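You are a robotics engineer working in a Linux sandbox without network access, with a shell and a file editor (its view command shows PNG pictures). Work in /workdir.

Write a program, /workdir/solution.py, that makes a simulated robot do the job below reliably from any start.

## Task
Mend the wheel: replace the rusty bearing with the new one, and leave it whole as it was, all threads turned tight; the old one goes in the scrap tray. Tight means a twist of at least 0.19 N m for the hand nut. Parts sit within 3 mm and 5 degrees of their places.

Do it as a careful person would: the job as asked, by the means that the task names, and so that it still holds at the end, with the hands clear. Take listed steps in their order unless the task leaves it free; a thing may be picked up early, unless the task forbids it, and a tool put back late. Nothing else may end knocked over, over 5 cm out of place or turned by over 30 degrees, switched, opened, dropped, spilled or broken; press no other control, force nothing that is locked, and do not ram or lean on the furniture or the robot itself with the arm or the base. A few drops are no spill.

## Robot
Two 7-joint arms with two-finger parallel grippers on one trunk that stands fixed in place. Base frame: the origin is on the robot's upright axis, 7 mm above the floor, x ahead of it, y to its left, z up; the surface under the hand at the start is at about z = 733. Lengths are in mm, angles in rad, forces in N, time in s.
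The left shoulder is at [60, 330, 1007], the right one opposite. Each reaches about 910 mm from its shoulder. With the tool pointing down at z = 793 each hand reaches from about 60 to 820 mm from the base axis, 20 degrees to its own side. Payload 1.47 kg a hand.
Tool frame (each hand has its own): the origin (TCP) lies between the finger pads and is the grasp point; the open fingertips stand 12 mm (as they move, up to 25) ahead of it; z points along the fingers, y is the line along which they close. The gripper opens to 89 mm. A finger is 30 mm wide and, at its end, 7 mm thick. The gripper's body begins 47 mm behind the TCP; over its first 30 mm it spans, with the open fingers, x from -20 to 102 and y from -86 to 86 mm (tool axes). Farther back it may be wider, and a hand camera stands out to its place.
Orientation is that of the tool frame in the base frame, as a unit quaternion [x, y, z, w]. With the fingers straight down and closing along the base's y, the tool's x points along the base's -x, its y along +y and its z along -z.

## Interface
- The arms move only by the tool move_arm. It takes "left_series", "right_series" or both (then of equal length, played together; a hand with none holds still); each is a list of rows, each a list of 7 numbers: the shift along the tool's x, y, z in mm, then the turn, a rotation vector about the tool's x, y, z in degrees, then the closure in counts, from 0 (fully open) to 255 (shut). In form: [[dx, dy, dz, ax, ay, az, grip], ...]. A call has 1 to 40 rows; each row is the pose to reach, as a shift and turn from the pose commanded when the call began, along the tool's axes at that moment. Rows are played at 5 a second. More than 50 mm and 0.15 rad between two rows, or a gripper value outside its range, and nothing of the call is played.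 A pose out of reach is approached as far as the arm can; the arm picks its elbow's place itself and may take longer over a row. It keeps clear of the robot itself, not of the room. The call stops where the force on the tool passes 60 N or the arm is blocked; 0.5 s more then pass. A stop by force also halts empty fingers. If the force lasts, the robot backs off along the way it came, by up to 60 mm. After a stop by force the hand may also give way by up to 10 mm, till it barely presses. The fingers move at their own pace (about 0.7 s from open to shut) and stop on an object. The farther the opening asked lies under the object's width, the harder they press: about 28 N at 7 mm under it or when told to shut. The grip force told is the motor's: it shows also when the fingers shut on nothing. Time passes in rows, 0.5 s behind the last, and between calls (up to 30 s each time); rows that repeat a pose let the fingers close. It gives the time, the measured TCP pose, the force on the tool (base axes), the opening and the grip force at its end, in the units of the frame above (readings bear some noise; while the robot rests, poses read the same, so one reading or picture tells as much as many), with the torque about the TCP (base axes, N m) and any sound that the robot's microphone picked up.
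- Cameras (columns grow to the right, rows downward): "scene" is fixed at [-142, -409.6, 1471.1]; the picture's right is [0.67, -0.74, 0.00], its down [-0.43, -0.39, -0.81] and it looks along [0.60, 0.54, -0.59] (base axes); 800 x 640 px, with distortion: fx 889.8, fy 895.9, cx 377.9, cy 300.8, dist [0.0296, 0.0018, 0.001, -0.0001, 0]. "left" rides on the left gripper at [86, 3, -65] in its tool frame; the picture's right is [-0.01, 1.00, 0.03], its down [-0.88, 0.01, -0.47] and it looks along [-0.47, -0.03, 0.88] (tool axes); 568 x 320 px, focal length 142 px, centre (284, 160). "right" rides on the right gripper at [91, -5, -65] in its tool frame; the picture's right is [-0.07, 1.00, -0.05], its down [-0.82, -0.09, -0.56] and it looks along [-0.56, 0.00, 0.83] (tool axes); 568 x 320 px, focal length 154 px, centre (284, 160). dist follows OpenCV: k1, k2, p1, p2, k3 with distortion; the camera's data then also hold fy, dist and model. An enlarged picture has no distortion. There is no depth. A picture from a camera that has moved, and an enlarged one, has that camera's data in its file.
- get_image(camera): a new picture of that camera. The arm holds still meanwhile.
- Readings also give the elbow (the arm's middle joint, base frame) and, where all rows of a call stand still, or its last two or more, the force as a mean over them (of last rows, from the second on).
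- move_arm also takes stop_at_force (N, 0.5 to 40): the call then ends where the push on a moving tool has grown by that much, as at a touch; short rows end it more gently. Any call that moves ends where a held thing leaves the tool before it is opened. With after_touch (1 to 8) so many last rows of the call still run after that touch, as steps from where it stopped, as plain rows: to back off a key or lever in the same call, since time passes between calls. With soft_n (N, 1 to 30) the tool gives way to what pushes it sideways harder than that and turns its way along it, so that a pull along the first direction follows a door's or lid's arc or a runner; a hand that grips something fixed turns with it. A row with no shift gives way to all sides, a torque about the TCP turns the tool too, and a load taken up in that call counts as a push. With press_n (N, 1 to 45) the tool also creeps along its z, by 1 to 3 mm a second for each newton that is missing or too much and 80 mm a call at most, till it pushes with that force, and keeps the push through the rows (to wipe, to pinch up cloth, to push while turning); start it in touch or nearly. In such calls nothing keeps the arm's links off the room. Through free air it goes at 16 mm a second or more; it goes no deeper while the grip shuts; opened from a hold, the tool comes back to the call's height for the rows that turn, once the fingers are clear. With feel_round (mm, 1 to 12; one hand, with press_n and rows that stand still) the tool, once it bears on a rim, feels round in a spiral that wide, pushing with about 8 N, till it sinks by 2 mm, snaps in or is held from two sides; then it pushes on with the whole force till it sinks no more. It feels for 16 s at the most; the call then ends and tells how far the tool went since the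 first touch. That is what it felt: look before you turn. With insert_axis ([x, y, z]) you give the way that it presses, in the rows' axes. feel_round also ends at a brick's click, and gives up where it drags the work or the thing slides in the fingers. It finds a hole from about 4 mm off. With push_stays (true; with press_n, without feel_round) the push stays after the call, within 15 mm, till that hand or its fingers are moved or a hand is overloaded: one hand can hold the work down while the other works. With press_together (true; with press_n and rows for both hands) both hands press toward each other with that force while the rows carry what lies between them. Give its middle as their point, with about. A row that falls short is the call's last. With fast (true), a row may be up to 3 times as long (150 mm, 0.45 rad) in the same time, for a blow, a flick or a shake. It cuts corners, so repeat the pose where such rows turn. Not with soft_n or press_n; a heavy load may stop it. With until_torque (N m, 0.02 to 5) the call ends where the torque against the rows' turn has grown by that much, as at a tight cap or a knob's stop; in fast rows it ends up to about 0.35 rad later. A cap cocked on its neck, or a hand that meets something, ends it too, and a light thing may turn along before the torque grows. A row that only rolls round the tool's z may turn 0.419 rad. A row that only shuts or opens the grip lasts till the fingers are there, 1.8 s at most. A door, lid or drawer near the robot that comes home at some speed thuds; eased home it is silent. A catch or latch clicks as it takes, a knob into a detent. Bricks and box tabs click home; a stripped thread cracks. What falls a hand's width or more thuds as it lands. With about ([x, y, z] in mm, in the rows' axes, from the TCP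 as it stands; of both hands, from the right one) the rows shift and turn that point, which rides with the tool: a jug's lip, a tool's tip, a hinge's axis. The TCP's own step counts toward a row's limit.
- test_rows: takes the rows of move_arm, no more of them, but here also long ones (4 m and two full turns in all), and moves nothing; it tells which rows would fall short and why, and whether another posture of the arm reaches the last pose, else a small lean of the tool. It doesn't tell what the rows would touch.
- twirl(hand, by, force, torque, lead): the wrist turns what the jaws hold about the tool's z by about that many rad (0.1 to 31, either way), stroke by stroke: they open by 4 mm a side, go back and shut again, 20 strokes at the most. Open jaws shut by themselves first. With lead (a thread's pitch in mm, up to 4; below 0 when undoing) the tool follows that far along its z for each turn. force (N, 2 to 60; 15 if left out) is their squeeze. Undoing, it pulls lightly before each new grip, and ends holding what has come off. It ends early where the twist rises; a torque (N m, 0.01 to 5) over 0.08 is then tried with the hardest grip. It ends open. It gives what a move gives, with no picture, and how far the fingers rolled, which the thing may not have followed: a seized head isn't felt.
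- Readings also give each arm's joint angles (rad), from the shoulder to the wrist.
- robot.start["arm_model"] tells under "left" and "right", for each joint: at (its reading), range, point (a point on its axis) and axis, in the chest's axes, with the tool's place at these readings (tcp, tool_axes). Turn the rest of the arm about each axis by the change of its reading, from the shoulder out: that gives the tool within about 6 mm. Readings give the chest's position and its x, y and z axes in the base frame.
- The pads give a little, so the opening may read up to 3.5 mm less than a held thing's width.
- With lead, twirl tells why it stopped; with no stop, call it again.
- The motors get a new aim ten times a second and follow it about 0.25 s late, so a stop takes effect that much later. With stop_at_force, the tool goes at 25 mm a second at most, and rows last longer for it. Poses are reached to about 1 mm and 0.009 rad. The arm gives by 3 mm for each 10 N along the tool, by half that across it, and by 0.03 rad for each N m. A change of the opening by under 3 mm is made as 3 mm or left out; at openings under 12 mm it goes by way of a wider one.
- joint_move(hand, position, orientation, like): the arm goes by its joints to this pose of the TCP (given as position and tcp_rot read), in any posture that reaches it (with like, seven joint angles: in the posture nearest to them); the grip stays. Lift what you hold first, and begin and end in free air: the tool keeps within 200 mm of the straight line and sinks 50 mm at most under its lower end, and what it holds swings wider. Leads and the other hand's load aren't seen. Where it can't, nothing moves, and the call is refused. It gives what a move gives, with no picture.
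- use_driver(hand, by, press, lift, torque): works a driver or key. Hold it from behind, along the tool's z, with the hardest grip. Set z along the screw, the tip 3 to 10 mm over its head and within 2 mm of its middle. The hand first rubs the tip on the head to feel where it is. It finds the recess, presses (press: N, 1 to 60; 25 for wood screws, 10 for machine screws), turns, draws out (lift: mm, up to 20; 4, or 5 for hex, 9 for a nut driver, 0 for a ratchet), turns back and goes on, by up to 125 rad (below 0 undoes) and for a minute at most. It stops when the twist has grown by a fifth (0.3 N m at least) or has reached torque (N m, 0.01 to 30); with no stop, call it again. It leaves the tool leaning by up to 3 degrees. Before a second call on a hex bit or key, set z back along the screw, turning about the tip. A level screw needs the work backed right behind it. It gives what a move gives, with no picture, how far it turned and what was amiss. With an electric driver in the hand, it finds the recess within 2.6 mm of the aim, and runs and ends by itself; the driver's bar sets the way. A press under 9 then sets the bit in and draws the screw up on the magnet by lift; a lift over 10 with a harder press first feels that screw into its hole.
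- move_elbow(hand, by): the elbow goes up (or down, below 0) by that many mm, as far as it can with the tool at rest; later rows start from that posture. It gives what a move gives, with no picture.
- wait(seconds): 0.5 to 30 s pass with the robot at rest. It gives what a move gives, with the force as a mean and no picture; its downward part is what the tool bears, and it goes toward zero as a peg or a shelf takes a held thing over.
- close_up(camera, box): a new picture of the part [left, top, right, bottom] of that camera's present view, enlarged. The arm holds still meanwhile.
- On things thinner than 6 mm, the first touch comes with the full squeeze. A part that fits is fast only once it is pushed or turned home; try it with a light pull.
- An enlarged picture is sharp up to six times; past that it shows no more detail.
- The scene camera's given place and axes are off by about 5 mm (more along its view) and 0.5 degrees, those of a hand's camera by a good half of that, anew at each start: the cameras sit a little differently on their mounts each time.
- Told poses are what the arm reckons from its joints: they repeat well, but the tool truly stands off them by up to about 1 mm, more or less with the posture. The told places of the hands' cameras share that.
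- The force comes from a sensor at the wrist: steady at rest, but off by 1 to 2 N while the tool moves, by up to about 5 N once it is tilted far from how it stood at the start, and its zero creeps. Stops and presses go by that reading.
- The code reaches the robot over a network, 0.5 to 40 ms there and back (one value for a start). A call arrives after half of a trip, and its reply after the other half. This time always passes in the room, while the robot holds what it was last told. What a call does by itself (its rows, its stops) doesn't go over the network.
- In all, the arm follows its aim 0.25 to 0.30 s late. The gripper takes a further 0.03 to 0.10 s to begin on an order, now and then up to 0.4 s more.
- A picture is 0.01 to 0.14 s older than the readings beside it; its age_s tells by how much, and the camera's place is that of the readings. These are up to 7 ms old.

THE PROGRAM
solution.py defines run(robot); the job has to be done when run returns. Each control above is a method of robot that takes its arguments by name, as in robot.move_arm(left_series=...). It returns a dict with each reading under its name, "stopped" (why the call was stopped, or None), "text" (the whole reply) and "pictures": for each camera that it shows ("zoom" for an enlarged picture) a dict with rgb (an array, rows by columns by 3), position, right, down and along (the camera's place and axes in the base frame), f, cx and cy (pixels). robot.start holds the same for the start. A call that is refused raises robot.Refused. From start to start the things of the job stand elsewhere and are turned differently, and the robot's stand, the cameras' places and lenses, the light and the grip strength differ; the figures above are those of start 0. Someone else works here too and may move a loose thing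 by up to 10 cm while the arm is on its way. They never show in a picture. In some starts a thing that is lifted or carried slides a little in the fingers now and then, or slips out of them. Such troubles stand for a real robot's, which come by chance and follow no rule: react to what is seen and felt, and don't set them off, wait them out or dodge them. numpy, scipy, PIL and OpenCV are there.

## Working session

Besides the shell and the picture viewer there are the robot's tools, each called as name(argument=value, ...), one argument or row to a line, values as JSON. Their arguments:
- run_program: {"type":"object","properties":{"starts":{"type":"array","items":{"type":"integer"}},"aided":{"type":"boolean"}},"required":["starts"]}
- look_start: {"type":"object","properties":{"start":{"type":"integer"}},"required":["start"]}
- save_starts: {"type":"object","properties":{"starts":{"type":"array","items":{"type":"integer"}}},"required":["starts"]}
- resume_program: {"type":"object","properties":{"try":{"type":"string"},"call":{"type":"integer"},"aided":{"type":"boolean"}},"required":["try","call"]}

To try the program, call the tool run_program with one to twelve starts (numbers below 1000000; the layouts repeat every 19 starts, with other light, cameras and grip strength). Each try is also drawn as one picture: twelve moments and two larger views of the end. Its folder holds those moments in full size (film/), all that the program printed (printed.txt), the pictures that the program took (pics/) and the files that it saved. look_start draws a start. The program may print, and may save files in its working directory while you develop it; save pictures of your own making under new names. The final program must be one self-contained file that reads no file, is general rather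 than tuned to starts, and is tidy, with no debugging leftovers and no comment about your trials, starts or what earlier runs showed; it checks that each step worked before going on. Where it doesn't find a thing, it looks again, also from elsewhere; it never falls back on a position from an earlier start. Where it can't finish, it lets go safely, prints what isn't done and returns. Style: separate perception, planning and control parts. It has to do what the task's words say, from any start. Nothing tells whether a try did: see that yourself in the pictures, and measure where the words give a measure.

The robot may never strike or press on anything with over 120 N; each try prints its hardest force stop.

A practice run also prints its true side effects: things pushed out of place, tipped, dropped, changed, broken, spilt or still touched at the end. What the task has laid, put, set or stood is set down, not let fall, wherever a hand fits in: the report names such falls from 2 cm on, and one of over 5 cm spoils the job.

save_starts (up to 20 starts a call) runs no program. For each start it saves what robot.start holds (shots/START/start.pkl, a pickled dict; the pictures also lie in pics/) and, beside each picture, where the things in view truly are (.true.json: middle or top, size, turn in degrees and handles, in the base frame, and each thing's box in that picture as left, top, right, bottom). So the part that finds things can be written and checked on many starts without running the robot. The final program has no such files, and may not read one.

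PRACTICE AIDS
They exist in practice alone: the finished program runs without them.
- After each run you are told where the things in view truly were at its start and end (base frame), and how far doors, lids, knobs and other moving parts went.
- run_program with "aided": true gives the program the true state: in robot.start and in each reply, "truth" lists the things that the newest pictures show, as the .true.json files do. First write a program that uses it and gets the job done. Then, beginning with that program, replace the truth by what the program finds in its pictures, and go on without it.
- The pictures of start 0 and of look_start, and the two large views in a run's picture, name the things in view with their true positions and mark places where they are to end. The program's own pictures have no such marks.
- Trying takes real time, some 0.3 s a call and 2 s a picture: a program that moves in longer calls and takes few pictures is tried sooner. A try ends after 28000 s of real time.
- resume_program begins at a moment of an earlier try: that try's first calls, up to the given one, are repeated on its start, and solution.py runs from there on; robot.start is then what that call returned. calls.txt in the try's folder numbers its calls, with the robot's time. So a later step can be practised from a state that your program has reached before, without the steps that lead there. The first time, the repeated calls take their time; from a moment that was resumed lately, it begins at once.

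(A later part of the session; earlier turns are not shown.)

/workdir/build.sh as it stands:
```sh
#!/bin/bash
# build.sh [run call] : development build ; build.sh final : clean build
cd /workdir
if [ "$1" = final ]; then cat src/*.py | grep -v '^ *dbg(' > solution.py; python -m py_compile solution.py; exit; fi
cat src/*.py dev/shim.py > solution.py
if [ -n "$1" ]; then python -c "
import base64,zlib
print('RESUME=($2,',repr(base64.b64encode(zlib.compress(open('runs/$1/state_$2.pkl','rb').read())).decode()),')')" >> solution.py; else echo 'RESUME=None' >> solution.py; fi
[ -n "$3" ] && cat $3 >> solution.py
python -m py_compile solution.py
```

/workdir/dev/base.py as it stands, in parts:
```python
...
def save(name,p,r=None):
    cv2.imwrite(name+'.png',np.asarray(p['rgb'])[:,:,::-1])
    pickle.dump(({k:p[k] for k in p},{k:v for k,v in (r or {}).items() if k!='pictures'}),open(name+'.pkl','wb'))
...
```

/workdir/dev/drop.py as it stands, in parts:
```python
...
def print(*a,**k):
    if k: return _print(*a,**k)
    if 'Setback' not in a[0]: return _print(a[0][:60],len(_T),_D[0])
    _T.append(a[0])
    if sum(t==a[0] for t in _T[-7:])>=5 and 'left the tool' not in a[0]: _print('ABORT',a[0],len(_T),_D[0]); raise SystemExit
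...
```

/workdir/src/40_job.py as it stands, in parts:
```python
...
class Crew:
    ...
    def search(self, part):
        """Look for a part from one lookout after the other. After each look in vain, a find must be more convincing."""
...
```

run_program(
  starts=[200,201,202,203,204,205,206,207,208,209,210,211],
)

```text
start 200: the program ran to its end; ended at 610 s after 490 calls; force stops 0; side effects: none; picture: runs/042_start200/film.png
truly, at the start (base frame, mm): bearing middle [499.0, -149.0, 751.0], turned -61.0 degrees; tyred wheel middle [558.0, -26.0, 819.0], turned -90.0 degrees; bearing middle [558.0, -26.0, 843.0], turned -90.0 degrees; thrust washer middle [558.0, -26.0, 854.0], turned -90.0 degrees; hand nut middle [558.0, -26.0, 863.0], turned -90.0 degrees; axle cap middle [558.0, -26.0, 880.0], turned -90.0 degrees; scrap tray top [378.0, -201.0, 745.0], turned 172.0 degrees; scrap tray middle [378.0, -201.0, 757.0], turned 172.0 degrees; wood block middle [410.0, 59.0, 748.0], turned -49.0 degrees
truly, at the end (base frame, mm): bearing middle [558.0, -26.0, 794.0], turned -83.0 degrees; tyred wheel middle [558.0, -25.0, 819.0], turned -90.0 degrees; bearing middle [558.0, -25.0, 843.0], turned -90.0 degrees; thrust washer middle [558.0, -26.0, 854.0], turned -90.0 degrees; hand nut middle [558.0, -26.0, 863.0], turned 45.0 degrees; axle cap middle [558.0, -26.0, 880.0], turned -90.0 degrees; rusty bearing middle [377.0, -200.0, 755.0], turned -89.0 degrees; scrap tray top [378.0, -201.0, 745.0], turned 172.0 degrees; touch-up caddy middle [527.0, 477.0, 766.0], turned -64.0 degrees; scrap tray middle [378.0, -201.0, 757.0], turned 172.0 degrees
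The wheel is mended.

start 201: the program ran to its end; ended at 503 s after 400 calls; force stops 0; side effects: none; picture: runs/042_start201/film.png
truly, at the start (base frame, mm): tyred wheel middle [534.0, 43.0, 813.0], turned -88.0 degrees; bearing middle [455.0, -111.0, 744.0], turned 128.0 degrees; thrust washer middle [534.0, 43.0, 850.0], turned -88.0 degrees; hand nut middle [534.0, 43.0, 859.0], turned -88.0 degrees; axle cap middle [534.0, 43.0, 876.0], turned -88.0 degrees; rusty bearing middle [534.0, 43.0, 838.0], turned -88.0 degrees; scrap tray top [559.0, -99.0, 738.0], turned 97.0 degrees; wood block middle [428.0, 192.0, 741.0], turned -55.0 degrees
truly, at the end (base frame, mm): tyred wheel middle [534.0, 43.0, 813.0], turned -89.0 degrees; thrust washer middle [533.0, 43.0, 850.0], turned -88.0 degrees; hand nut middle [534.0, 43.0, 859.0], turned -28.0 degrees; axle cap middle [534.0, 43.0, 876.0], turned -91.0 degrees; rusty bearing middle [559.0, -100.0, 748.0], turned -138.0 degrees; scrap tray top [559.0, -99.0, 738.0], turned 97.0 degrees; touch-up caddy middle [451.0, 496.0, 760.0], turned -88.0 degrees; wood block middle [428.0, 192.0, 741.0], turned -55.0 degrees
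Setback: the right arm did not get there: stopped in row 4 (right hand): the held thing left the tool; the commanded pose is now the measured one
The wheel is mended.

start 202: the program ran to its end; ended at 465 s after 358 calls; force stops 0; side effects: none; picture: runs/042_start202/film.png
truly, at the start (base frame, mm): tyred wheel middle [536.0, 79.0, 823.0], turned -93.0 degrees; bearing middle [395.0, -51.0, 755.0], turned 73.0 degrees; thrust washer middle [536.0, 79.0, 858.0], turned -93.0 degrees; hand nut middle [536.0, 79.0, 867.0], turned -93.0 degrees; axle cap middle [536.0, 79.0, 884.0], turned -93.0 degrees; scrap tray top [531.0, -95.0, 750.0], turned -140.0 degrees; wood block middle [480.0, 195.0, 761.0], turned -70.0 degrees; scrap tray middle [531.0, -95.0, 761.0], turned -140.0 degrees
truly, at the end (base frame, mm): tyred wheel middle [536.0, 79.0, 823.0], turned -93.0 degrees; bearing middle [536.0, 79.0, 847.0], turned -4.0 degrees; thrust washer middle [537.0, 79.0, 859.0], turned -94.0 degrees; hand nut middle [536.0, 79.0, 867.0], turned -63.0 degrees; axle cap middle [536.0, 79.0, 884.0], turned -93.0 degrees; rusty bearing middle [534.0, -92.0, 759.0], turned -117.0 degrees; scrap tray top [531.0, -95.0, 750.0], turned -140.0 degrees; touch-up caddy middle [495.0, 510.0, 773.0], turned -95.0 degrees; wood block middle [480.0, 195.0, 761.0], turned -70.0 degrees
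The wheel is mended.

start 203: the program ran to its end; ended at 562 s after 437 calls; force stops 0; side effects: none; picture: runs/042_start203/film.png
truly, at the start (base frame, mm): 
truly, at the end (base frame, mm): 
The wheel is mended.

start 204: the program ran to its end; ended at 531 s after 433 calls; force stops 0; side effects: none; picture: runs/042_start204/film.png
truly, at the start (base frame, mm): tyred wheel middle [494.0, -10.0, 818.0], turned -95.0 degrees; bearing middle [316.0, -115.0, 749.0], turned 50.0 degrees; thrust washer middle [494.0, -10.0, 855.0], turned -95.0 degrees; hand nut middle [494.0, -10.0, 864.0], turned -95.0 degrees; axle cap middle [494.0, -10.0, 881.0], turned -95.0 degrees; scrap tray top [486.0, -137.0, 744.0], turned 78.0 degrees; wood block middle [355.0, 88.0, 756.0], turned 86.0 degrees; scrap tray middle [486.0, -137.0, 756.0], turned 78.0 degrees; leaflet middle [686.0, -79.0, 873.0], turned -91.0 degrees
truly, at the end (base frame, mm): tyred wheel middle [494.0, -10.0, 818.0], turned -95.0 degrees; bearing middle [495.0, -10.0, 843.0], turned 18.0 degrees; thrust washer middle [494.0, -10.0, 855.0], turned -96.0 degrees; hand nut middle [494.0, -10.0, 864.0], turned 77.0 degrees; axle cap middle [494.0, -10.0, 881.0], turned -91.0 degrees; rusty bearing middle [481.0, -141.0, 754.0], turned 120.0 degrees; scrap tray top [486.0, -137.0, 744.0], turned 78.0 degrees; touch-up caddy middle [479.0, 420.0, 764.0], turned -103.0 degrees
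The wheel is mended.

start 205: the program ran to its end; ended at 711 s after 515 calls; force stops 0; side effects: none; picture: runs/042_start205/film.png
truly, at the start (base frame, mm): bearing middle [336.0, -132.0, 747.0], turned 32.0 degrees; tyred wheel middle [533.0, -31.0, 813.0], turned -94.0 degrees; bearing middle [533.0, -31.0, 837.0], turned -94.0 degrees; thrust washer middle [533.0, -31.0, 849.0], turned -94.0 degrees; hand nut middle [533.0, -31.0, 857.0], turned -94.0 degrees; axle cap middle [533.0, -31.0, 874.0], turned -94.0 degrees; scrap tray top [519.0, -178.0, 741.0], turned 59.0 degrees; scrap tray middle [519.0, -178.0, 752.0], turned 59.0 degrees; wood block middle [449.0, 114.0, 745.0], turned -78.0 degrees
truly, at the end (base frame, mm): bearing middle [533.0, -31.0, 790.0], turned 12.0 degrees; tyred wheel middle [533.0, -31.0, 813.0], turned -95.0 degrees; bearing middle [533.0, -31.0, 837.0], turned 66.0 degrees; thrust washer middle [533.0, -31.0, 849.0], turned -85.0 degrees; hand nut middle [533.0, -31.0, 857.0], turned -34.0 degrees; axle cap middle [533.0, -31.0, 874.0], turned -93.0 degrees; rusty bearing middle [522.0, -184.0, 751.0], turned -90.0 degrees; scrap tray top [519.0, -178.0, 741.0], turned 59.0 degrees; touch-up caddy middle [553.0, 409.0, 761.0], turned -92.0 degrees
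Setback: the new bearing does not go down to its seat
The wheel is mended.

start 206: the program ran to its end; ended at 1398 s after 1124 calls; force stops 0; side effects: none; picture: runs/042_start206/film.png
truly, at the start (base frame, mm): tyred wheel middle [588.0, 45.0, 815.0], turned -129.0 degrees; bearing middle [490.0, 136.0, 750.0], turned 76.0 degrees; thrust washer middle [588.0, 45.0, 850.0], turned -129.0 degrees; hand nut middle [588.0, 45.0, 858.0], turned -129.0 degrees; axle cap middle [588.0, 45.0, 874.0], turned -129.0 degrees; rusty bearing middle [588.0, 45.0, 839.0], turned -129.0 degrees; scrap tray top [434.0, -57.0, 745.0], turned 104.0 degrees; wood block middle [586.0, 247.0, 748.0], turned -178.0 degrees; scrap tray middle [434.0, -57.0, 755.0], turned 104.0 degrees
truly, at the end (base frame, mm): tyred wheel middle [588.0, 45.0, 815.0], turned -147.0 degrees; bearing middle [588.0, 45.0, 839.0], turned -109.0 degrees; thrust washer middle [588.0, 45.0, 851.0], turned 11.0 degrees; hand nut middle [588.0, 45.0, 858.0], turned -65.0 degrees; axle cap middle [588.0, 45.0, 874.0], turned 42.0 degrees; rusty bearing middle [435.0, -60.0, 754.0], turned 179.0 degrees; scrap tray top [432.0, -59.0, 745.0], turned 103.0 degrees; door middle [325.0, -920.0, 1000.0], turned to 0.0 degrees (shut 0.0, open 100.0)
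truly, parts that move: door turns from 0 (shut) to 100 (open) degrees: 0 at the start, 0 to 0 on the way, 0 at the end
Setback: the left arm did not get there: stopped in row 8 (left hand): the held thing left the tool; the commanded pose is now the measured one
Setback: the left arm did not get there: stopped in row 6 (left hand): the held thing left the tool; the commanded pose is now the measured one
Setback: the wheel is not on the axle
Setback: the new bearing is not where it seemed to be
Setback: the new bearing is not where it seemed to be
Setback: the new bearing met something on its way down
Setback: the wheel is not where it seemed to be
Setback: the washer has left the fingers
The wheel is mended.

start 207: the program ran to its end; ended at 460 s after 363 calls; force stops 0; side effects: none; picture: runs/042_start207/film.png
truly, at the start (base frame, mm): tyred wheel middle [583.0, 111.0, 824.0], turned -83.0 degrees; bearing middle [430.0, 40.0, 754.0], turned -101.0 degrees; thrust washer middle [583.0, 111.0, 860.0], turned -83.0 degrees; hand nut middle [583.0, 111.0, 870.0], turned 29.0 degrees; axle cap middle [583.0, 111.0, 886.0], turned -83.0 degrees; rusty bearing middle [583.0, 111.0, 848.0], turned -83.0 degrees; scrap tray top [590.0, -66.0, 748.0], turned -65.0 degrees; wood block middle [441.0, 241.0, 752.0], turned -47.0 degrees; scrap tray middle [590.0, -66.0, 758.0], turned -65.0 degrees
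truly, at the end (base frame, mm): 
Setback: the right arm did not get there: stopped in row 5 (right hand): the held thing left the tool; the commanded pose is now the measured one
The wheel is mended.

start 208: the program ran to its end; ended at 500 s after 391 calls; force stops 0; side effects: none; picture: runs/042_start208/film.png
truly, at the start (base frame, mm): tyred wheel middle [618.0, 8.0, 818.0], turned -128.0 degrees; bearing middle [423.0, -59.0, 750.0], turned 102.0 degrees; thrust washer middle [618.0, 8.0, 854.0], turned -128.0 degrees; hand nut middle [618.0, 8.0, 863.0], turned -128.0 degrees; axle cap middle [618.0, 8.0, 879.0], turned -128.0 degrees; rusty bearing middle [618.0, 8.0, 842.0], turned -128.0 degrees; scrap tray top [497.0, -151.0, 744.0], turned -115.0 degrees; scrap tray middle [497.0, -151.0, 755.0], turned -115.0 degrees; wood block middle [638.0, 159.0, 749.0], turned -104.0 degrees
truly, at the end (base frame, mm): tyred wheel middle [618.0, 8.0, 818.0], turned -128.0 degrees; bearing middle [618.0, 8.0, 842.0], turned -36.0 degrees; thrust washer middle [618.0, 8.0, 854.0], turned -129.0 degrees; hand nut middle [618.0, 8.0, 863.0], turned -64.0 degrees; axle cap middle [618.0, 8.0, 879.0], turned -129.0 degrees; rusty bearing middle [497.0, -150.0, 754.0], turned -126.0 degrees; scrap tray top [497.0, -151.0, 745.0], turned -115.0 degrees
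The wheel is mended.

start 209: the program ran to its end; ended at 633 s after 491 calls; force stops 0; side effects: none; picture: runs/042_start209/film.png
truly, at the start (base frame, mm): bearing middle [311.0, -7.0, 743.0], turned 160.0 degrees; tyred wheel middle [492.0, 56.0, 812.0], turned -91.0 degrees; bearing middle [492.0, 56.0, 836.0], turned -91.0 degrees; thrust washer middle [492.0, 56.0, 848.0], turned -91.0 degrees; hand nut middle [492.0, 56.0, 857.0], turned -91.0 degrees; axle cap middle [492.0, 56.0, 874.0], turned -91.0 degrees; scrap tray top [447.0, -78.0, 737.0], turned -22.0 degrees; wood block middle [397.0, 133.0, 741.0], turned -122.0 degrees; scrap tray middle [447.0, -78.0, 749.0], turned -22.0 degrees
truly, at the end (base frame, mm): tyred wheel middle [493.0, 56.0, 812.0], turned -121.0 degrees; bearing middle [492.0, 56.0, 836.0], turned -90.0 degrees; thrust washer middle [493.0, 56.0, 848.0], turned -91.0 degrees; hand nut middle [492.0, 56.0, 857.0], turned 156.0 degrees; axle cap middle [492.0, 56.0, 874.0], turned -93.0 degrees; rusty bearing middle [451.0, -86.0, 747.0], turned -125.0 degrees; scrap tray top [447.0, -78.0, 737.0], turned -22.0 degrees; touch-up caddy middle [431.0, 512.0, 759.0], turned -91.0 degrees
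The wheel is mended.

start 210: the program ran to its end; ended at 548 s after 438 calls; force stops 0; side effects: none; picture: runs/042_start210/film.png
truly, at the start (base frame, mm): tyred wheel middle [505.0, 116.0, 810.0], turned -96.0 degrees; bearing middle [361.0, -77.0, 742.0], turned 98.0 degrees; thrust washer middle [505.0, 116.0, 846.0], turned -96.0 degrees; hand nut middle [505.0, 116.0, 855.0], turned -96.0 degrees; axle cap middle [505.0, 116.0, 871.0], turned -96.0 degrees; rusty bearing middle [505.0, 116.0, 834.0], turned -96.0 degrees; scrap tray top [464.0, -34.0, 736.0], turned 1.0 degrees; scrap tray middle [464.0, -34.0, 748.0], turned 1.0 degrees; wood block middle [385.0, 271.0, 739.0], turned -148.0 degrees; leaflet middle [747.0, 55.0, 882.0], turned -90.0 degrees
truly, at the end (base frame, mm): tyred wheel middle [505.0, 116.0, 810.0], turned -96.0 degrees; bearing middle [505.0, 116.0, 834.0], turned 6.0 degrees; thrust washer middle [506.0, 116.0, 846.0], turned -77.0 degrees; hand nut middle [505.0, 116.0, 855.0], turned 145.0 degrees; axle cap middle [505.0, 116.0, 871.0], turned 132.0 degrees; rusty bearing middle [471.0, -31.0, 746.0], turned -162.0 degrees; scrap tray top [464.0, -34.0, 736.0], turned 1.0 degrees; wood block middle [385.0, 271.0, 739.0], turned -148.0 degrees; touch-up caddy middle [512.0, 583.0, 756.0], turned -110.0 degrees
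Setback: the fingers shut to 0 mm, not 25
Setback: the cap is not where it seemed to be
The wheel is mended.

start 211: the program ran to its end; ended at 500 s after 382 calls; force stops 0; side effects: none; picture: runs/042_start211/film.png
truly, at the start (base frame, mm): 
truly, at the end (base frame, mm): 
Setback: the new bearing is not where it seemed to be
The wheel is mended.
```

```bash
cd /workdir && cat > dev/ends.py <<'EOF'
import sys
from PIL import Image
ims=[Image.open(f'/workdir/runs/{r}/film.png') for r in sys.argv[2:]]
ims=[i.crop((0,600,1280,1000)) for i in ims]
o=Image.new('RGB',(1280,400*len(ims)))
for k,i in enumerate(ims): o.paste(i,(0,400*k))
o.save(sys.argv[1])
EOF
python dev/ends.py pics/ends042.png 042_start201 042_start203 042_start207 042_start211; ls runs/042_start206 runs/042_start206/film; head -5 runs/042_start206/calls.txt | cut -c1-200
```

```text
runs/042_start206:
calls.txt
film
film.png
pics
printed.txt
solution.py

runs/042_start206/film:
00_0s.png
01_46s.png
02_84s.png
03_140s.png
04_221s.png
05_318s.png
06_489s.png
07_643s.png
08_793s.png
09_979s.png
10_1145s.png
11_1398s.png
1 0.1 s get_image
2 0.2 s get_image
3 0.3 s get_image
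4 5.3 s move_arm
5 10.1 s move_arm
```

View /workdir/pics/ends042.png

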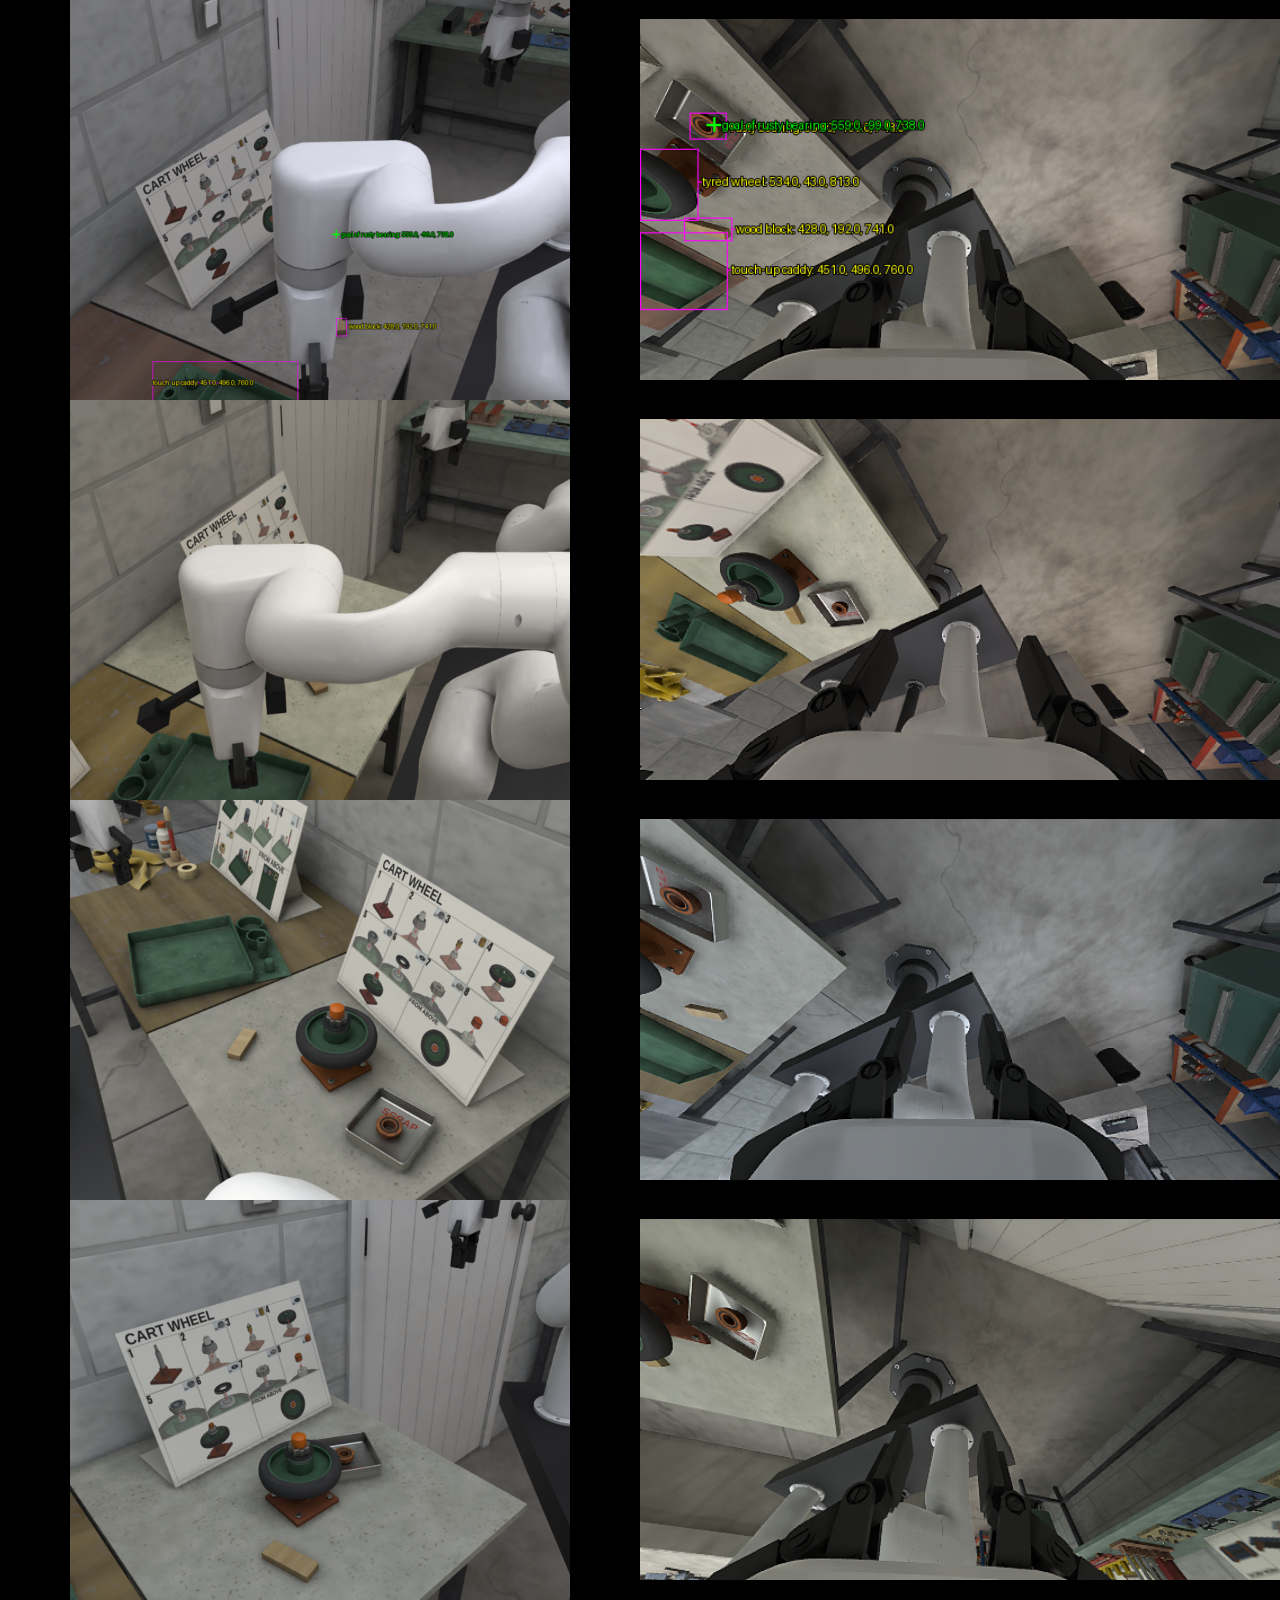

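View /workdir/runs/042_start206/film.png

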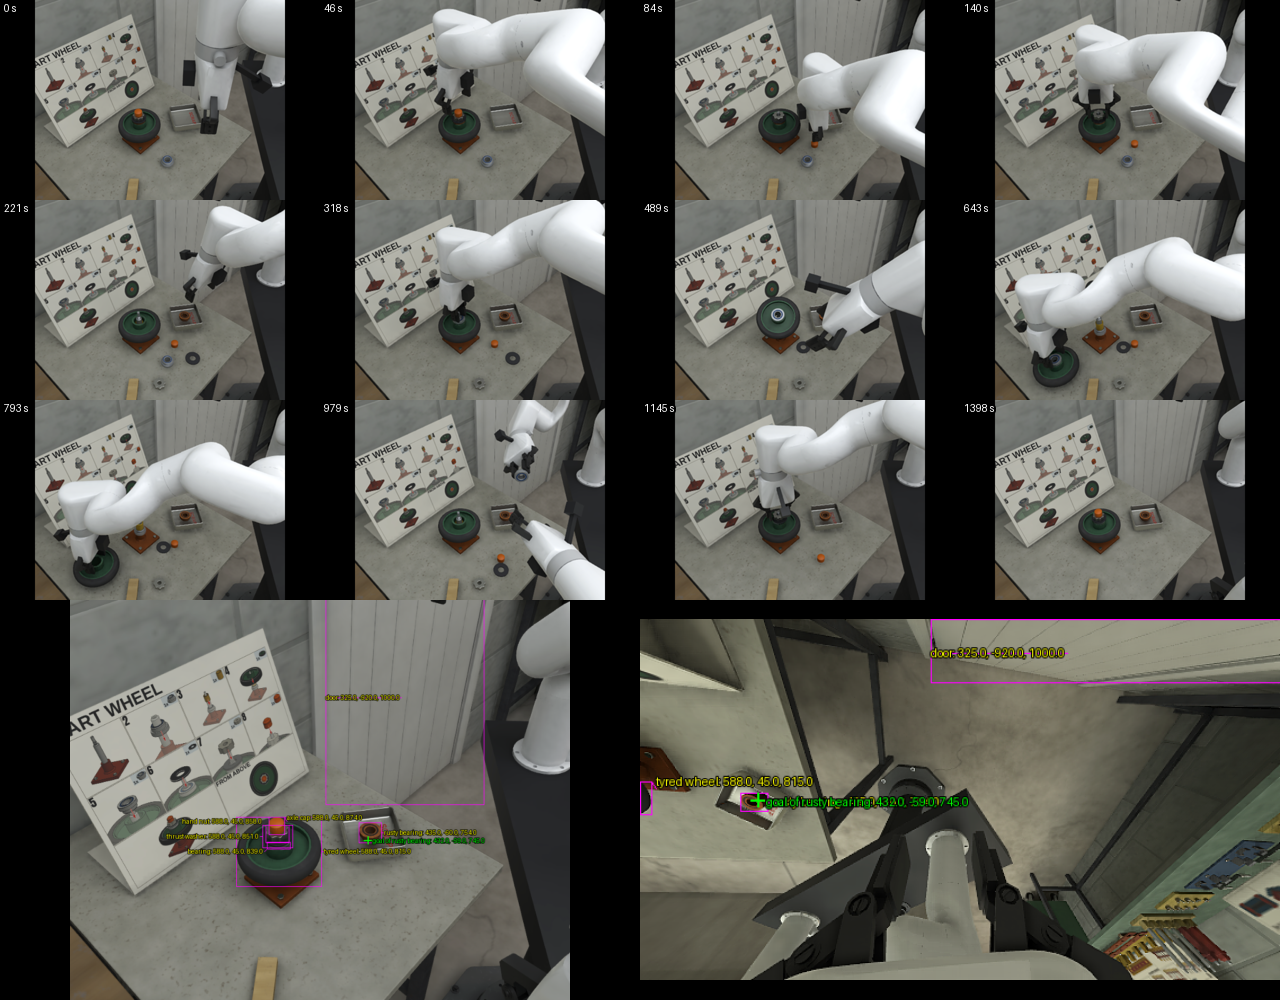

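```bash
cd /workdir && cp solution.py dev/final_042.py; ./build.sh; awk '$2>280 && $2<400' runs/042_start206/calls.txt | awk '{printf "%s:%s:%s ", $1,$2,substr($4,1,1)}'; echo; ls runs/042_start206/pics | grep png | sed -n 55,85p | tr '\n' ' '
```

```text
202:280.4:m 203:288.6:m 204:289.7:m 205:302.1:m 206:303.4:m 207:304.3:m 208:305.3:m 209:306.2:m 210:307.2:m 211:308.1:m 212:309.1:m 213:310.0:m 214:311.6:m 215:312.9:m 216:312.9:g 217:312.9:c 218:315.0:m 219:315.7:m 220:317.4:m 221:318.3:m 222:319.3:m 223:320.2:m 224:321.2:m 225:322.1:m 226:323.3:m 227:324.4:m 228:325.7:m 229:325.7:g 230:325.7:c 231:327.8:m 232:328.5:m 233:330.0:m 234:331.0:m 235:331.9:m 236:332.9:m 237:333.8:m 238:334.8:m 239:335.7:m 240:336.7:m 241:338.2:m 242:339.6:m 243:340.6:m 244:341.9:m 245:341.9:g 246:341.9:c 247:344.6:m 248:344.6:g 249:344.7:c 250:346.1:m 251:347.8:m 252:349.3:m 253:350.0:m 254:351.7:m 255:353.1:m 256:355.1:m 257:357.2:w 258:358.3:m 259:360.1:m 260:362.7:m 261:365.5:m 262:365.5:g 263:365.5:g 264:366.5:c 265:366.6:c 266:366.8:c 267:366.8:c 268:369.9:m 269:372.1:m 270:372.1:g 271:372.1:c 272:373.5:m 273:373.6:g 274:373.6:c 275:375.4:m 276:375.4:g 277:375.5:c 278:382.7:m 279:382.7:g 280:382.8:c 281:384.2:m 282:385.2:m 283:386.4:m 284:387.5:m 285:389.5:m 286:391.7:m 287:393.8:w 288:394.9:m 289:396.6:m 290:399.3:m 
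094_zoom.png 1021_left.png 1022_zoom.png 1024_left.png 1025_zoom.png 1028_left.png 1029_zoom.png 1051_left.png 1052_zoom.png 1087_left.png 1088_zoom.png 1090_left.png 1091_zoom.png 1093_left.png 1094_zoom.png 1116_left.png 1117_zoom.png 1161_left.png 1162_zoom.png 1164_left.png 1165_zoom.png 1172_left.png 1173_zoom.png 1184_left.png 1185_zoom.png 171_left.png 172_zoom.png 186_left.png 187_zoom.png 200_left.png 201_zoom.png 
```

run_program(
  starts=[206,205],
)

```text
start 206: the program ran to its end; ended at 484 s after 371 calls; force stops 0; side effects: none; picture: runs/043_start206/film.png
truly, at the start (base frame, mm): tyred wheel middle [588.0, 45.0, 815.0], turned -129.0 degrees; bearing middle [490.0, 136.0, 750.0], turned 76.0 degrees; thrust washer middle [588.0, 45.0, 850.0], turned -129.0 degrees; hand nut middle [588.0, 45.0, 858.0], turned -129.0 degrees; axle cap middle [588.0, 45.0, 874.0], turned -129.0 degrees; rusty bearing middle [588.0, 45.0, 839.0], turned -129.0 degrees; scrap tray top [434.0, -57.0, 745.0], turned 104.0 degrees; wood block middle [586.0, 247.0, 748.0], turned -178.0 degrees; scrap tray middle [434.0, -57.0, 755.0], turned 104.0 degrees
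truly, at the end (base frame, mm): tyred wheel middle [588.0, 45.0, 815.0], turned -176.0 degrees; bearing middle [588.0, 45.0, 839.0], turned 46.0 degrees; thrust washer middle [588.0, 45.0, 851.0], turned -134.0 degrees; hand nut middle [588.0, 45.0, 858.0], turned -89.0 degrees; axle cap middle [588.0, 45.0, 874.0], turned -132.0 degrees; rusty bearing middle [436.0, -59.0, 754.0], turned 180.0 degrees; scrap tray top [434.0, -57.0, 745.0], turned 104.0 degrees; door middle [325.0, -920.0, 1000.0], turned to 0.0 degrees (shut 0.0, open 100.0)
truly, parts that move: door turns from 0 (shut) to 100 (open) degrees: 0 at the start, 0 to 0 on the way, 0 at the end; light switch rocker turns from -7 (shut) to 7 (open) degrees: 7 at the start, 7 to 7 on the way, 7 at the end
The wheel is mended.

start 205: the program ran to its end; ended at 619 s after 479 calls; force stops 0; side effects: none; picture: runs/043_start205/film.png
truly, at the start (base frame, mm): bearing middle [336.0, -132.0, 747.0], turned 32.0 degrees; tyred wheel middle [533.0, -31.0, 813.0], turned -94.0 degrees; bearing middle [533.0, -31.0, 837.0], turned -94.0 degrees; thrust washer middle [533.0, -31.0, 849.0], turned -94.0 degrees; hand nut middle [533.0, -31.0, 857.0], turned -94.0 degrees; axle cap middle [533.0, -31.0, 874.0], turned -94.0 degrees; scrap tray top [519.0, -178.0, 741.0], turned 59.0 degrees; scrap tray middle [519.0, -178.0, 752.0], turned 59.0 degrees; wood block middle [449.0, 114.0, 745.0], turned -78.0 degrees
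truly, at the end (base frame, mm): bearing middle [533.0, -31.0, 790.0], turned 14.0 degrees; tyred wheel middle [533.0, -31.0, 813.0], turned -95.0 degrees; bearing middle [533.0, -31.0, 837.0], turned 156.0 degrees; thrust washer middle [533.0, -31.0, 849.0], turned -85.0 degrees; hand nut middle [533.0, -31.0, 857.0], turned -34.0 degrees; axle cap middle [533.0, -31.0, 874.0], turned -94.0 degrees; rusty bearing middle [523.0, -185.0, 751.0], turned -120.0 degrees; scrap tray top [519.0, -178.0, 741.0], turned 59.0 degrees; touch-up caddy middle [553.0, 409.0, 761.0], turned -92.0 degrees
The wheel is mended.
```

```bash
cd /workdir && cat > dev/sheet.py <<'EOF'
import sys,glob,os
from PIL import Image,ImageDraw
r,a,b=sys.argv[1],int(sys.argv[2]),int(sys.argv[3])
fs=sorted((int(os.path.basename(f).split('_')[0]),f) for f in glob.glob(f'/workdir/runs/{r}/pics/*_zoom.png'))
fs=[x for x in fs if a<=x[0]<=b][:20]; W=260; n=5
o=Image.new('RGB',(W*n,W*((len(fs)+n-1)//n)))
for k,(i,f) in enumerate(fs):
    im=Image.open(f).convert('RGB'); w,h=im.size; s=min(w,h); im=im.crop(((w-s)//2,(h-s)//2,(w+s)//2,(h+s)//2)).resize((W,W)); ImageDraw.Draw(im).text((3,3),str(i),fill=(255,255,0)); o.paste(im,(W*(k%n),W*(k//n)))
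o.save(sys.argv[4])
EOF
python dev/sheet.py 042_start206 186 320 pics/s206.png; grep -n "put on upper" -B4 -A22 runs/043_start206/log.txt | sed 's/ q=\[[^]]*\]//; s/ \+/ /g' | cut -c1-130
```

```text
190-#202 STEP t= 262.9
191-#203 move_ l t=265.4 p=[588.3 46. 920.9] h=-28.2 tl=-0.1 F=[0.0, 0.3, 0.2] Mz=0.0 o=40.9 
192-#205 held new bearing 0.84 0.84 [-0.46 0.35 0.36] 0.2
193-#206 move_ l t=268.5 p=[587.9 45.6 870.3] h=-28.2 tl=-0.1 F=[-0.1, 0.1, 0.6] Mz=0.01 o=40.9 {'stop_at_force': 5} ['stopped in 
194:#206 put on upper bearing 5.081527152806416
195-#207 move_ l t=285.7 p=[588.1 45.7 868.1] h=-29.0 tl=0.6 F=[-0.6, -4.0, 7.1] Mz=0.03 o=40.9 {'press_n': 10, 'feel_round': 5, '
196-#208 move_ l t=287.0 p=[588.1 45.6 868.1] h=-29.0 tl=0.6 F=[0.4, 0.0, 0.5] Mz=0.0 o=40.9 {'stop_at_force': 5} ['stopped in row
197:#208 put on upper bearing 2.881527152806484
198-#209 move_ l t=287.9 p=[588.1 45.6 868.1] h=-29.0 tl=0.6 F=[-3.2, 1.8, 6.8] Mz=-0.01 o=40.9 
199-#210 move_ l t=288.9 p=[588.2 45.5 868.1] h=-29.0 tl=0.7 F=[-5.4, 2.9, 11.2] Mz=-0.01 o=40.9 
200-#211 move_ l t=289.9 p=[588.2 45.6 868. ] h=-29.0 tl=1.1 F=[-6.4, 3.2, 16.1] Mz=-0.01 o=40.9 
201-#212 move_ l t=290.8 p=[588.1 45.4 867.3] h=-29.0 tl=0.9 F=[-2.6, 1.8, 17.3] Mz=-0.02 o=40.9 
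202-#213 move_ l t=291.8 p=[588.3 45.2 864.9] h=-29.1 tl=1.1 F=[-1.1, 0.5, 17.7] Mz=-0.02 o=40.9 
203-#214 move_ l t=292.7 p=[588.7 45.4 863.8] h=-29.1 tl=0.6 F=[0.1, -0.3, 21.2] Mz=-0.01 o=40.9 
204-#214 pressed [-0.3 -0.3 20.7] -0.41847284719358413 0
205-#215 move_ l t=293.9 p=[588.6 45.4 863.8] h=-29.1 tl=0.5 F=[0.0, 0.2, 1.0] Mz=-0.02 o=40.9 
206-#216 move_ l t=294.8 p=[589.4 45.3 863.5] h=-29.1 tl=0.5 F=[-0.4, 0.1, 0.4] Mz=0.0 o=55.1 
207-#217 move_ l t=296.4 p=[589. 46.2 926.1] h=-29.1 tl=0.6 F=[-0.4, 0.3, 0.4] Mz=-0.01 o=55.1 
208-#217 STEP t= 296.4
209-#218 move_ l t=297.6 p=[588.1 45.5 925.7] h=-28.2 tl=-0.1 F=[-0.1, 0.0, 0.2] Mz=0.0 o=88.8 
210-#220 seat upper bearing [0. 0. 3.42] lean 0.0 0.94 warmth -0.04
211-#221 move_ l t=299.7 p=[587.6 45.7 884.3] h=-28.2 tl=-0.2 F=[-0.3, 0.2, 0.2] Mz=0.0 o=24.8 
212-#222 move_ l t=300.5 p=[587.9 45.6 880. ] h=-28.2 tl=-0.2 F=[-0.3, 0.2, 0.4] Mz=0.0 o=24.8 {'stop_at_force': 5} 
213-#223 move_ l t=302.2 p=[588. 45.7 876.7] h=-28.4 tl=-0.1 F=[-0.3, 0.4, 1.0] Mz=-0.01 o=24.8 {'stop_at_force': 5} ['stopped in 
214-#224 move_ l t=303.2 p=[588.2 45.5 876.7] h=-28.4 tl=0.1 F=[-2.3, 1.2, 5.1] Mz=-0.02 o=24.8 
215-#225 move_ l t=304.1 p=[588.2 45.4 876.6] h=-28.4 tl=0.3 F=[-3.5, 2.6, 10.4] Mz=-0.01 o=24.8 
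216-#226 move_ l t=305.1 p=[588.2 45.3 876.5] h=-28.4 tl=0.3 F=[-2.9, 1.8, 13.7] Mz=0.0 o=25.1 
217-#227 move_ l t=306.0 p=[588.5 45.4 876.4] h=-28.4 tl=0.0 F=[-2.5, 1.5, 18.3] Mz=-0.01 o=25.1 
218-#228 move_ l t=307.0 p=[588.5 45.7 876.3] h=-28.4 tl=0.1 F=[-2.5, 0.9, 21.9] Mz=0.0 o=25.7 
219-#229 move_ l t=308.0 p=[588.8 45.5 874.6] h=-28.4 tl=0.0 F=[0.7, -0.7, 22.6] Mz=0.02 o=25.7 
```

View /workdir/pics/s206.png

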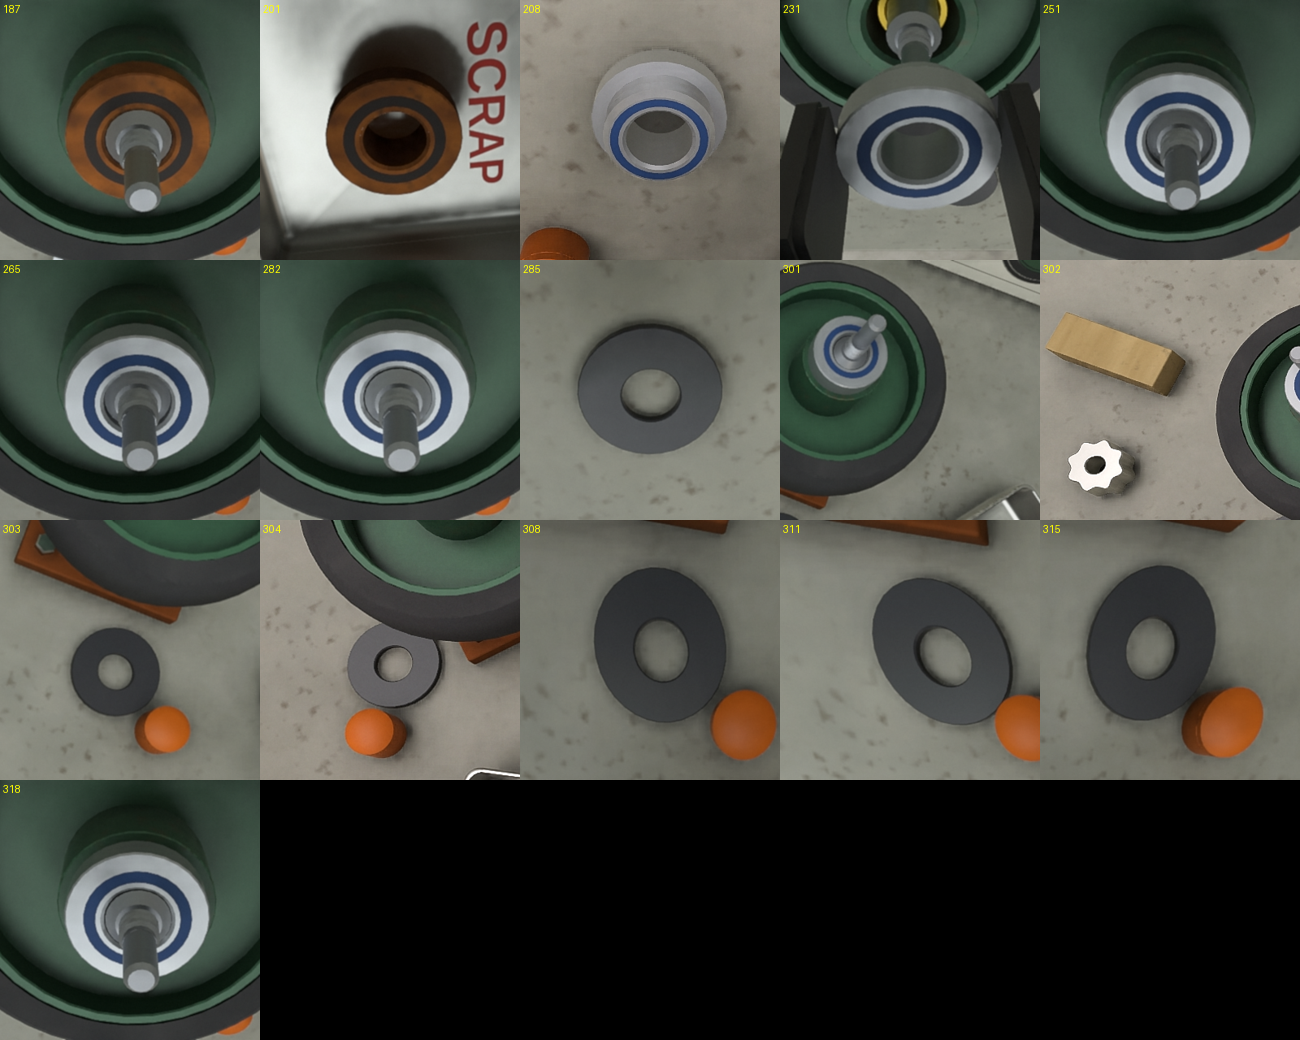

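```bash
cd /workdir && python - <<'EOF'
import glob,re,numpy as np
W=[];B=[]
for f in sorted(glob.glob('/workdir/runs/0[34]*/log.txt')):
    L=open(f).read().split('\n')
    for name,out in (('seat wheel',W),('seat upper bearing',B)):
        i=next((i for i,l in enumerate(L) if name in l),None)
        if i is None: continue
        j=next((j for j in range(i,len(L)) if 'STEP' in L[j] or 'TROUBLE' in L[j] or 'DROP' in L[j]),None)
        if j is None or 'STEP' not in L[j]: continue
        F=[float(re.search(r'F=\[[^,]*,[^,]*, ([-0-9.]+)\]',l)[1]) for l in L[i:j] if 'F=[' in l]
        out.append(round(F[-1]-F[0],1))
print('wheel',len(W),np.percentile(W,[0,10,50,90,100])); print('bearing',len(B),np.percentile(B,[0,10,50,90,100]))
EOF
cat src/30_control.py | sed -n 60,157p; cat dev/lay.py dev/corner.py dev/pull.py | cut -c1-200
```

```text
wheel 27 [-11.8   -8.2   -5.2   -2.82  -2.5 ]
bearing 58 [-14.7   -5.22  -1.3   -0.7   -0.4 ]
        self.camera = Camera(link, name, self)
        self.aim = self.tool
        self.pose = Pose.of(self.aim, near=Pose(UP, self.reach.outward(self.aim.p) + self.wrist_turn))
        self.closure = 0.0
        self.first_pose = self.pose
        self.first_posture = [float(angle) for angle in self._read("joint angles")]
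        self.hampered = False

    def _read(self, key):
        return self.link.readings[f"{self.name}_{key}"]

    @property
    def tool(self):
        return Frame(np.array(self._read("position"), float), Rotation.from_quat(self._read("tcp_rot")).as_matrix())

    @property
    def opening(self):
        return float(self._read("opening"))

    @property
    def force(self):
        return np.array(self.link.readings.get(f"{self.name}_mean force", self._read("ft_force")), float)

    @property
    def moment(self):
        return np.array(self._read("moment"), float)

    @property
    def wrist_turn(self):
        """By how much the wrist's last joint has turned the heading from the middle of its range."""
        return self.side * np.degrees(self._read("joint angles")[6])

    @property
    def twisted(self):
        """Whether the upper arm has crept round so far that the shoulder may lurch or come to its end."""
        return abs(self._read("joint angles")[2]) > max(1.4, abs(self.first_posture[2]) + 0.3)

    def _rows(self, poses):
        relative = [self.aim.inverse() @ pose.frame for pose in poses]
        return [[float(v) for v in (*frame.p, *Rotation.from_matrix(frame.R).as_rotvec(degrees=True), self.closure)]
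                for frame in relative]

    def _play(self, rows, **options):
        reply = self.link.call("move_arm", **{f"{self.name}_series": rows}, **options)
        return reply["stopped"] or (self.SHORT if self.SHORT in reply["text"] else None)

    def _take_measured_pose(self):
        self.aim = self.tool
        self.pose = Pose.of(self.aim, near=self.pose)

    def move(self, *goals, step=45.0, swing=8.0, dwell=0, **options):
        """Go through these poses in straight lines. Returns why it stopped early, or None."""
        poses = []
        for goal in goals:
            poses += (poses[-1] if poses else self.pose).steps_to(goal, step, swing)
        poses += poses[-1:] * dwell
        while poses:
            count = next((i for i, pose in enumerate(poses[:40]) if self.pose.angle_to(pose) > 165), 40)
            batch, poses = poses[:count], poses[count:]
            stopped = self._play(self._rows(batch), **options)
            if stopped:
                self.pose = min(batch, key=lambda pose: np.linalg.norm(pose.frame.R - self.tool.R))
                self._take_measured_pose()
                if stopped == self.SHORT:
                    self.hampered = True
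                    raise Trouble(f"the {self.name} arm cannot go on")
                return stopped
            self.aim, self.pose = batch[-1].frame, batch[-1]
        return None

    def travel(self, *goals, **options):
        """Move through free air, and make sure of having arrived."""
        stopped = self.move(*goals, **options)
        miss = self.tool.p - self.aim.p
        if stopped or np.linalg.norm(miss) > 6:
            self._take_measured_pose()
            self.hampered = "left the tool" not in str(stopped)
            raise Trouble(f"the {self.name} arm did not get there: {stopped}")
        lean = Rotation.from_matrix(self.tool.R @ self.aim.R.T).as_rotvec(degrees=True)
        self.aim = Frame(self.aim.p + 0.4 * miss, turn(0.4 * lean) @ self.aim.R)

    def unwind(self):
        """Go back by the joints to the pose and posture that the arm had at first."""
        pose, self.hampered = self.first_pose, False
        self.link.call("joint_move", hand=self.name, position=[float(v) for v in pose.p], like=self.first_posture,
                       orientation=[float(v) for v in Rotation.from_matrix(pose.frame.R).as_quat()])
        self.pose = pose
        self._take_measured_pose()

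    def set_opening(self, opening):
        """The opening that the fingers take with the next move."""
        self.closure = float(np.clip(self.SHUT * (1 - opening / FULL_OPENING), 0, self.SHUT))

    def grip(self, opening):
        self.set_opening(opening)
        self._play([[0.0] * 6 + [self.closure]])


# ---- dev: lay the cap / new bearing on its side, let the program right it ----
_st=Job.step; _K=[0]; _rng=np.random.default_rng()
def _step2(self):
    site=self.site
    if site and self.wanted and 'cap' not in site.mounted and not self.missing and not any(h.part for h in self.hands) and all(site.stands_free(p) for p in site.loose):
        part=self.wanted['cap']
        hand=self.hand_for(part.foot,self.hands[_K[0]%2])
        self.pick_up(hand,part,"cap's rim")
        if not hand.part: return True
        if _K[0]>=4: self.park(hand); _print('laid',_K[0],'calls',_N[0]); raise SystemExit
        _K[0]+=1
        hold=replace(hand.hold,tilt=60,foot=hand.hold.foot-26*upward(60))
        res=[(*(site.stack.frame.p+[*_rng.uniform(-150,150,2),0]),60) for _ in range(3)]
        spot=site.free_spot(25,[(hand.reach,hold)],res)
        pose=site.best_pose(hand.reach,hold,spot)
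        self.go(hand,pose.shifted(30*UP)); hand.move(pose,stop_at_force=4); dbg('DROP',spot)
        hand.let_go(); hand.lift(60); self.note_missing(part)
        return True
    return _st(self)
Job.step=_step2
# ---- dev: parts are first pushed into a tray corner; the cap is later pushed under the wheel ----
_pk0=Job.park; _DONE=[]; _rng=np.random.default_rng(); _pu=Job.pick_up
def _park(self,hand):
    site,part=self.site,hand.part
    if part is self.rusty or self.scrapped or part in _DONE or not self.tray_checked: return _pk0(self,hand)
    _DONE.append(part)
    T=site.tray.frame; ds=sorted([unit(a*T.R[:,0]+b*T.R[:,1]) for a in (1,-1) for b in (1,-1)],key=lambda d:-flat_distance(T.p+d,site.stack.frame.p))
    d=ds[_rng.integers(3)]
    spot=site.tray_spot(hand.reach,hand.hold); self.set_down(hand,spot)
    hold=replace(Hold.by_tips("drag",0,part.height),play=0)
    pose=site.best_pose(hand.reach,hold,spot-d*8,bearing_of(d)+np.array([0,180]),part=part)
    hand.set_opening(0); self.go(hand,pose.shifted(40*UP)); hand.grip(0); hand.touch_down(pose)
    hand.wipe(d*((site.tray.scale/2-part.radius-2)*2**.5)); hand.lift(50); dbg('DROP corner',part.name)
    self.note_missing(part)
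def _pu2(self,hand,part,use):
    site=self.site
    _pu(self,hand,part,use)
    if hand.part and use=='nut' and 'u' not in _DONE:
        _DONE.append('u'); _pk0(self,hand); part.awkward=True
        b=Rescue.best; Site.lies_under_wheel=lambda s,p:'wheel' in s.mounted
        Rescue.best=lambda r: None if 'wheel' in r.site.mounted and part.awkward else b(r)
Job.park=_park; Job.pick_up=_pu2; MAXCALLS=1300
# ---- dev: study of the upper bearing's pull ----
_to=Job.take_off
def _take_off(self,name):
    if name!='upper bearing': return _to(self,name)
    hand,site=self.worker,self.site
    self.look_at_seat(name); self.take_from_seat(name); P=hand.pose; z0=hand.tool.p[2]
    def st(): return f"{hand.tool.p[2]-z0:.1f}:{hand.force[2]:.1f}"
    try:
        for way in ['slow','fast','saf','twist','fast','slow']:
            out=[]
            if way=='slow':
                for z in np.arange(1.5,12.1,1.5): hand.move(P.shifted(z*UP)); out.append(st())
            if way=='fast': hand.move(P.shifted(15*UP),step=8); out.append(st())
            if way=='saf':
                for _ in range(3):
                    s=hand.move(P.shifted(15*UP),step=8,stop_at_force=6); out.append(st()+'*'*bool(s))
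                    if not s: break
            if way=='twist':
                hand.move(replace(P.shifted(3*UP),heading=P.heading+14),swing=4); out.append(st())
            for z in (18,25): hand.move(hand.pose.at_height(P.p[2]+z),step=8); out.append(st())
            hand.move(P.shifted(25*UP)); out.append('|')
            hand.touch_down(P,force=5); out.append(st()); hand.press(30,P.p[2]-1); out.append(st()); hand.move(P); out.append(st())
            _print(way,*out)
    except Trouble as e: _print('trouble',e)
    raise SystemExit
Job.take_off=_take_off
```

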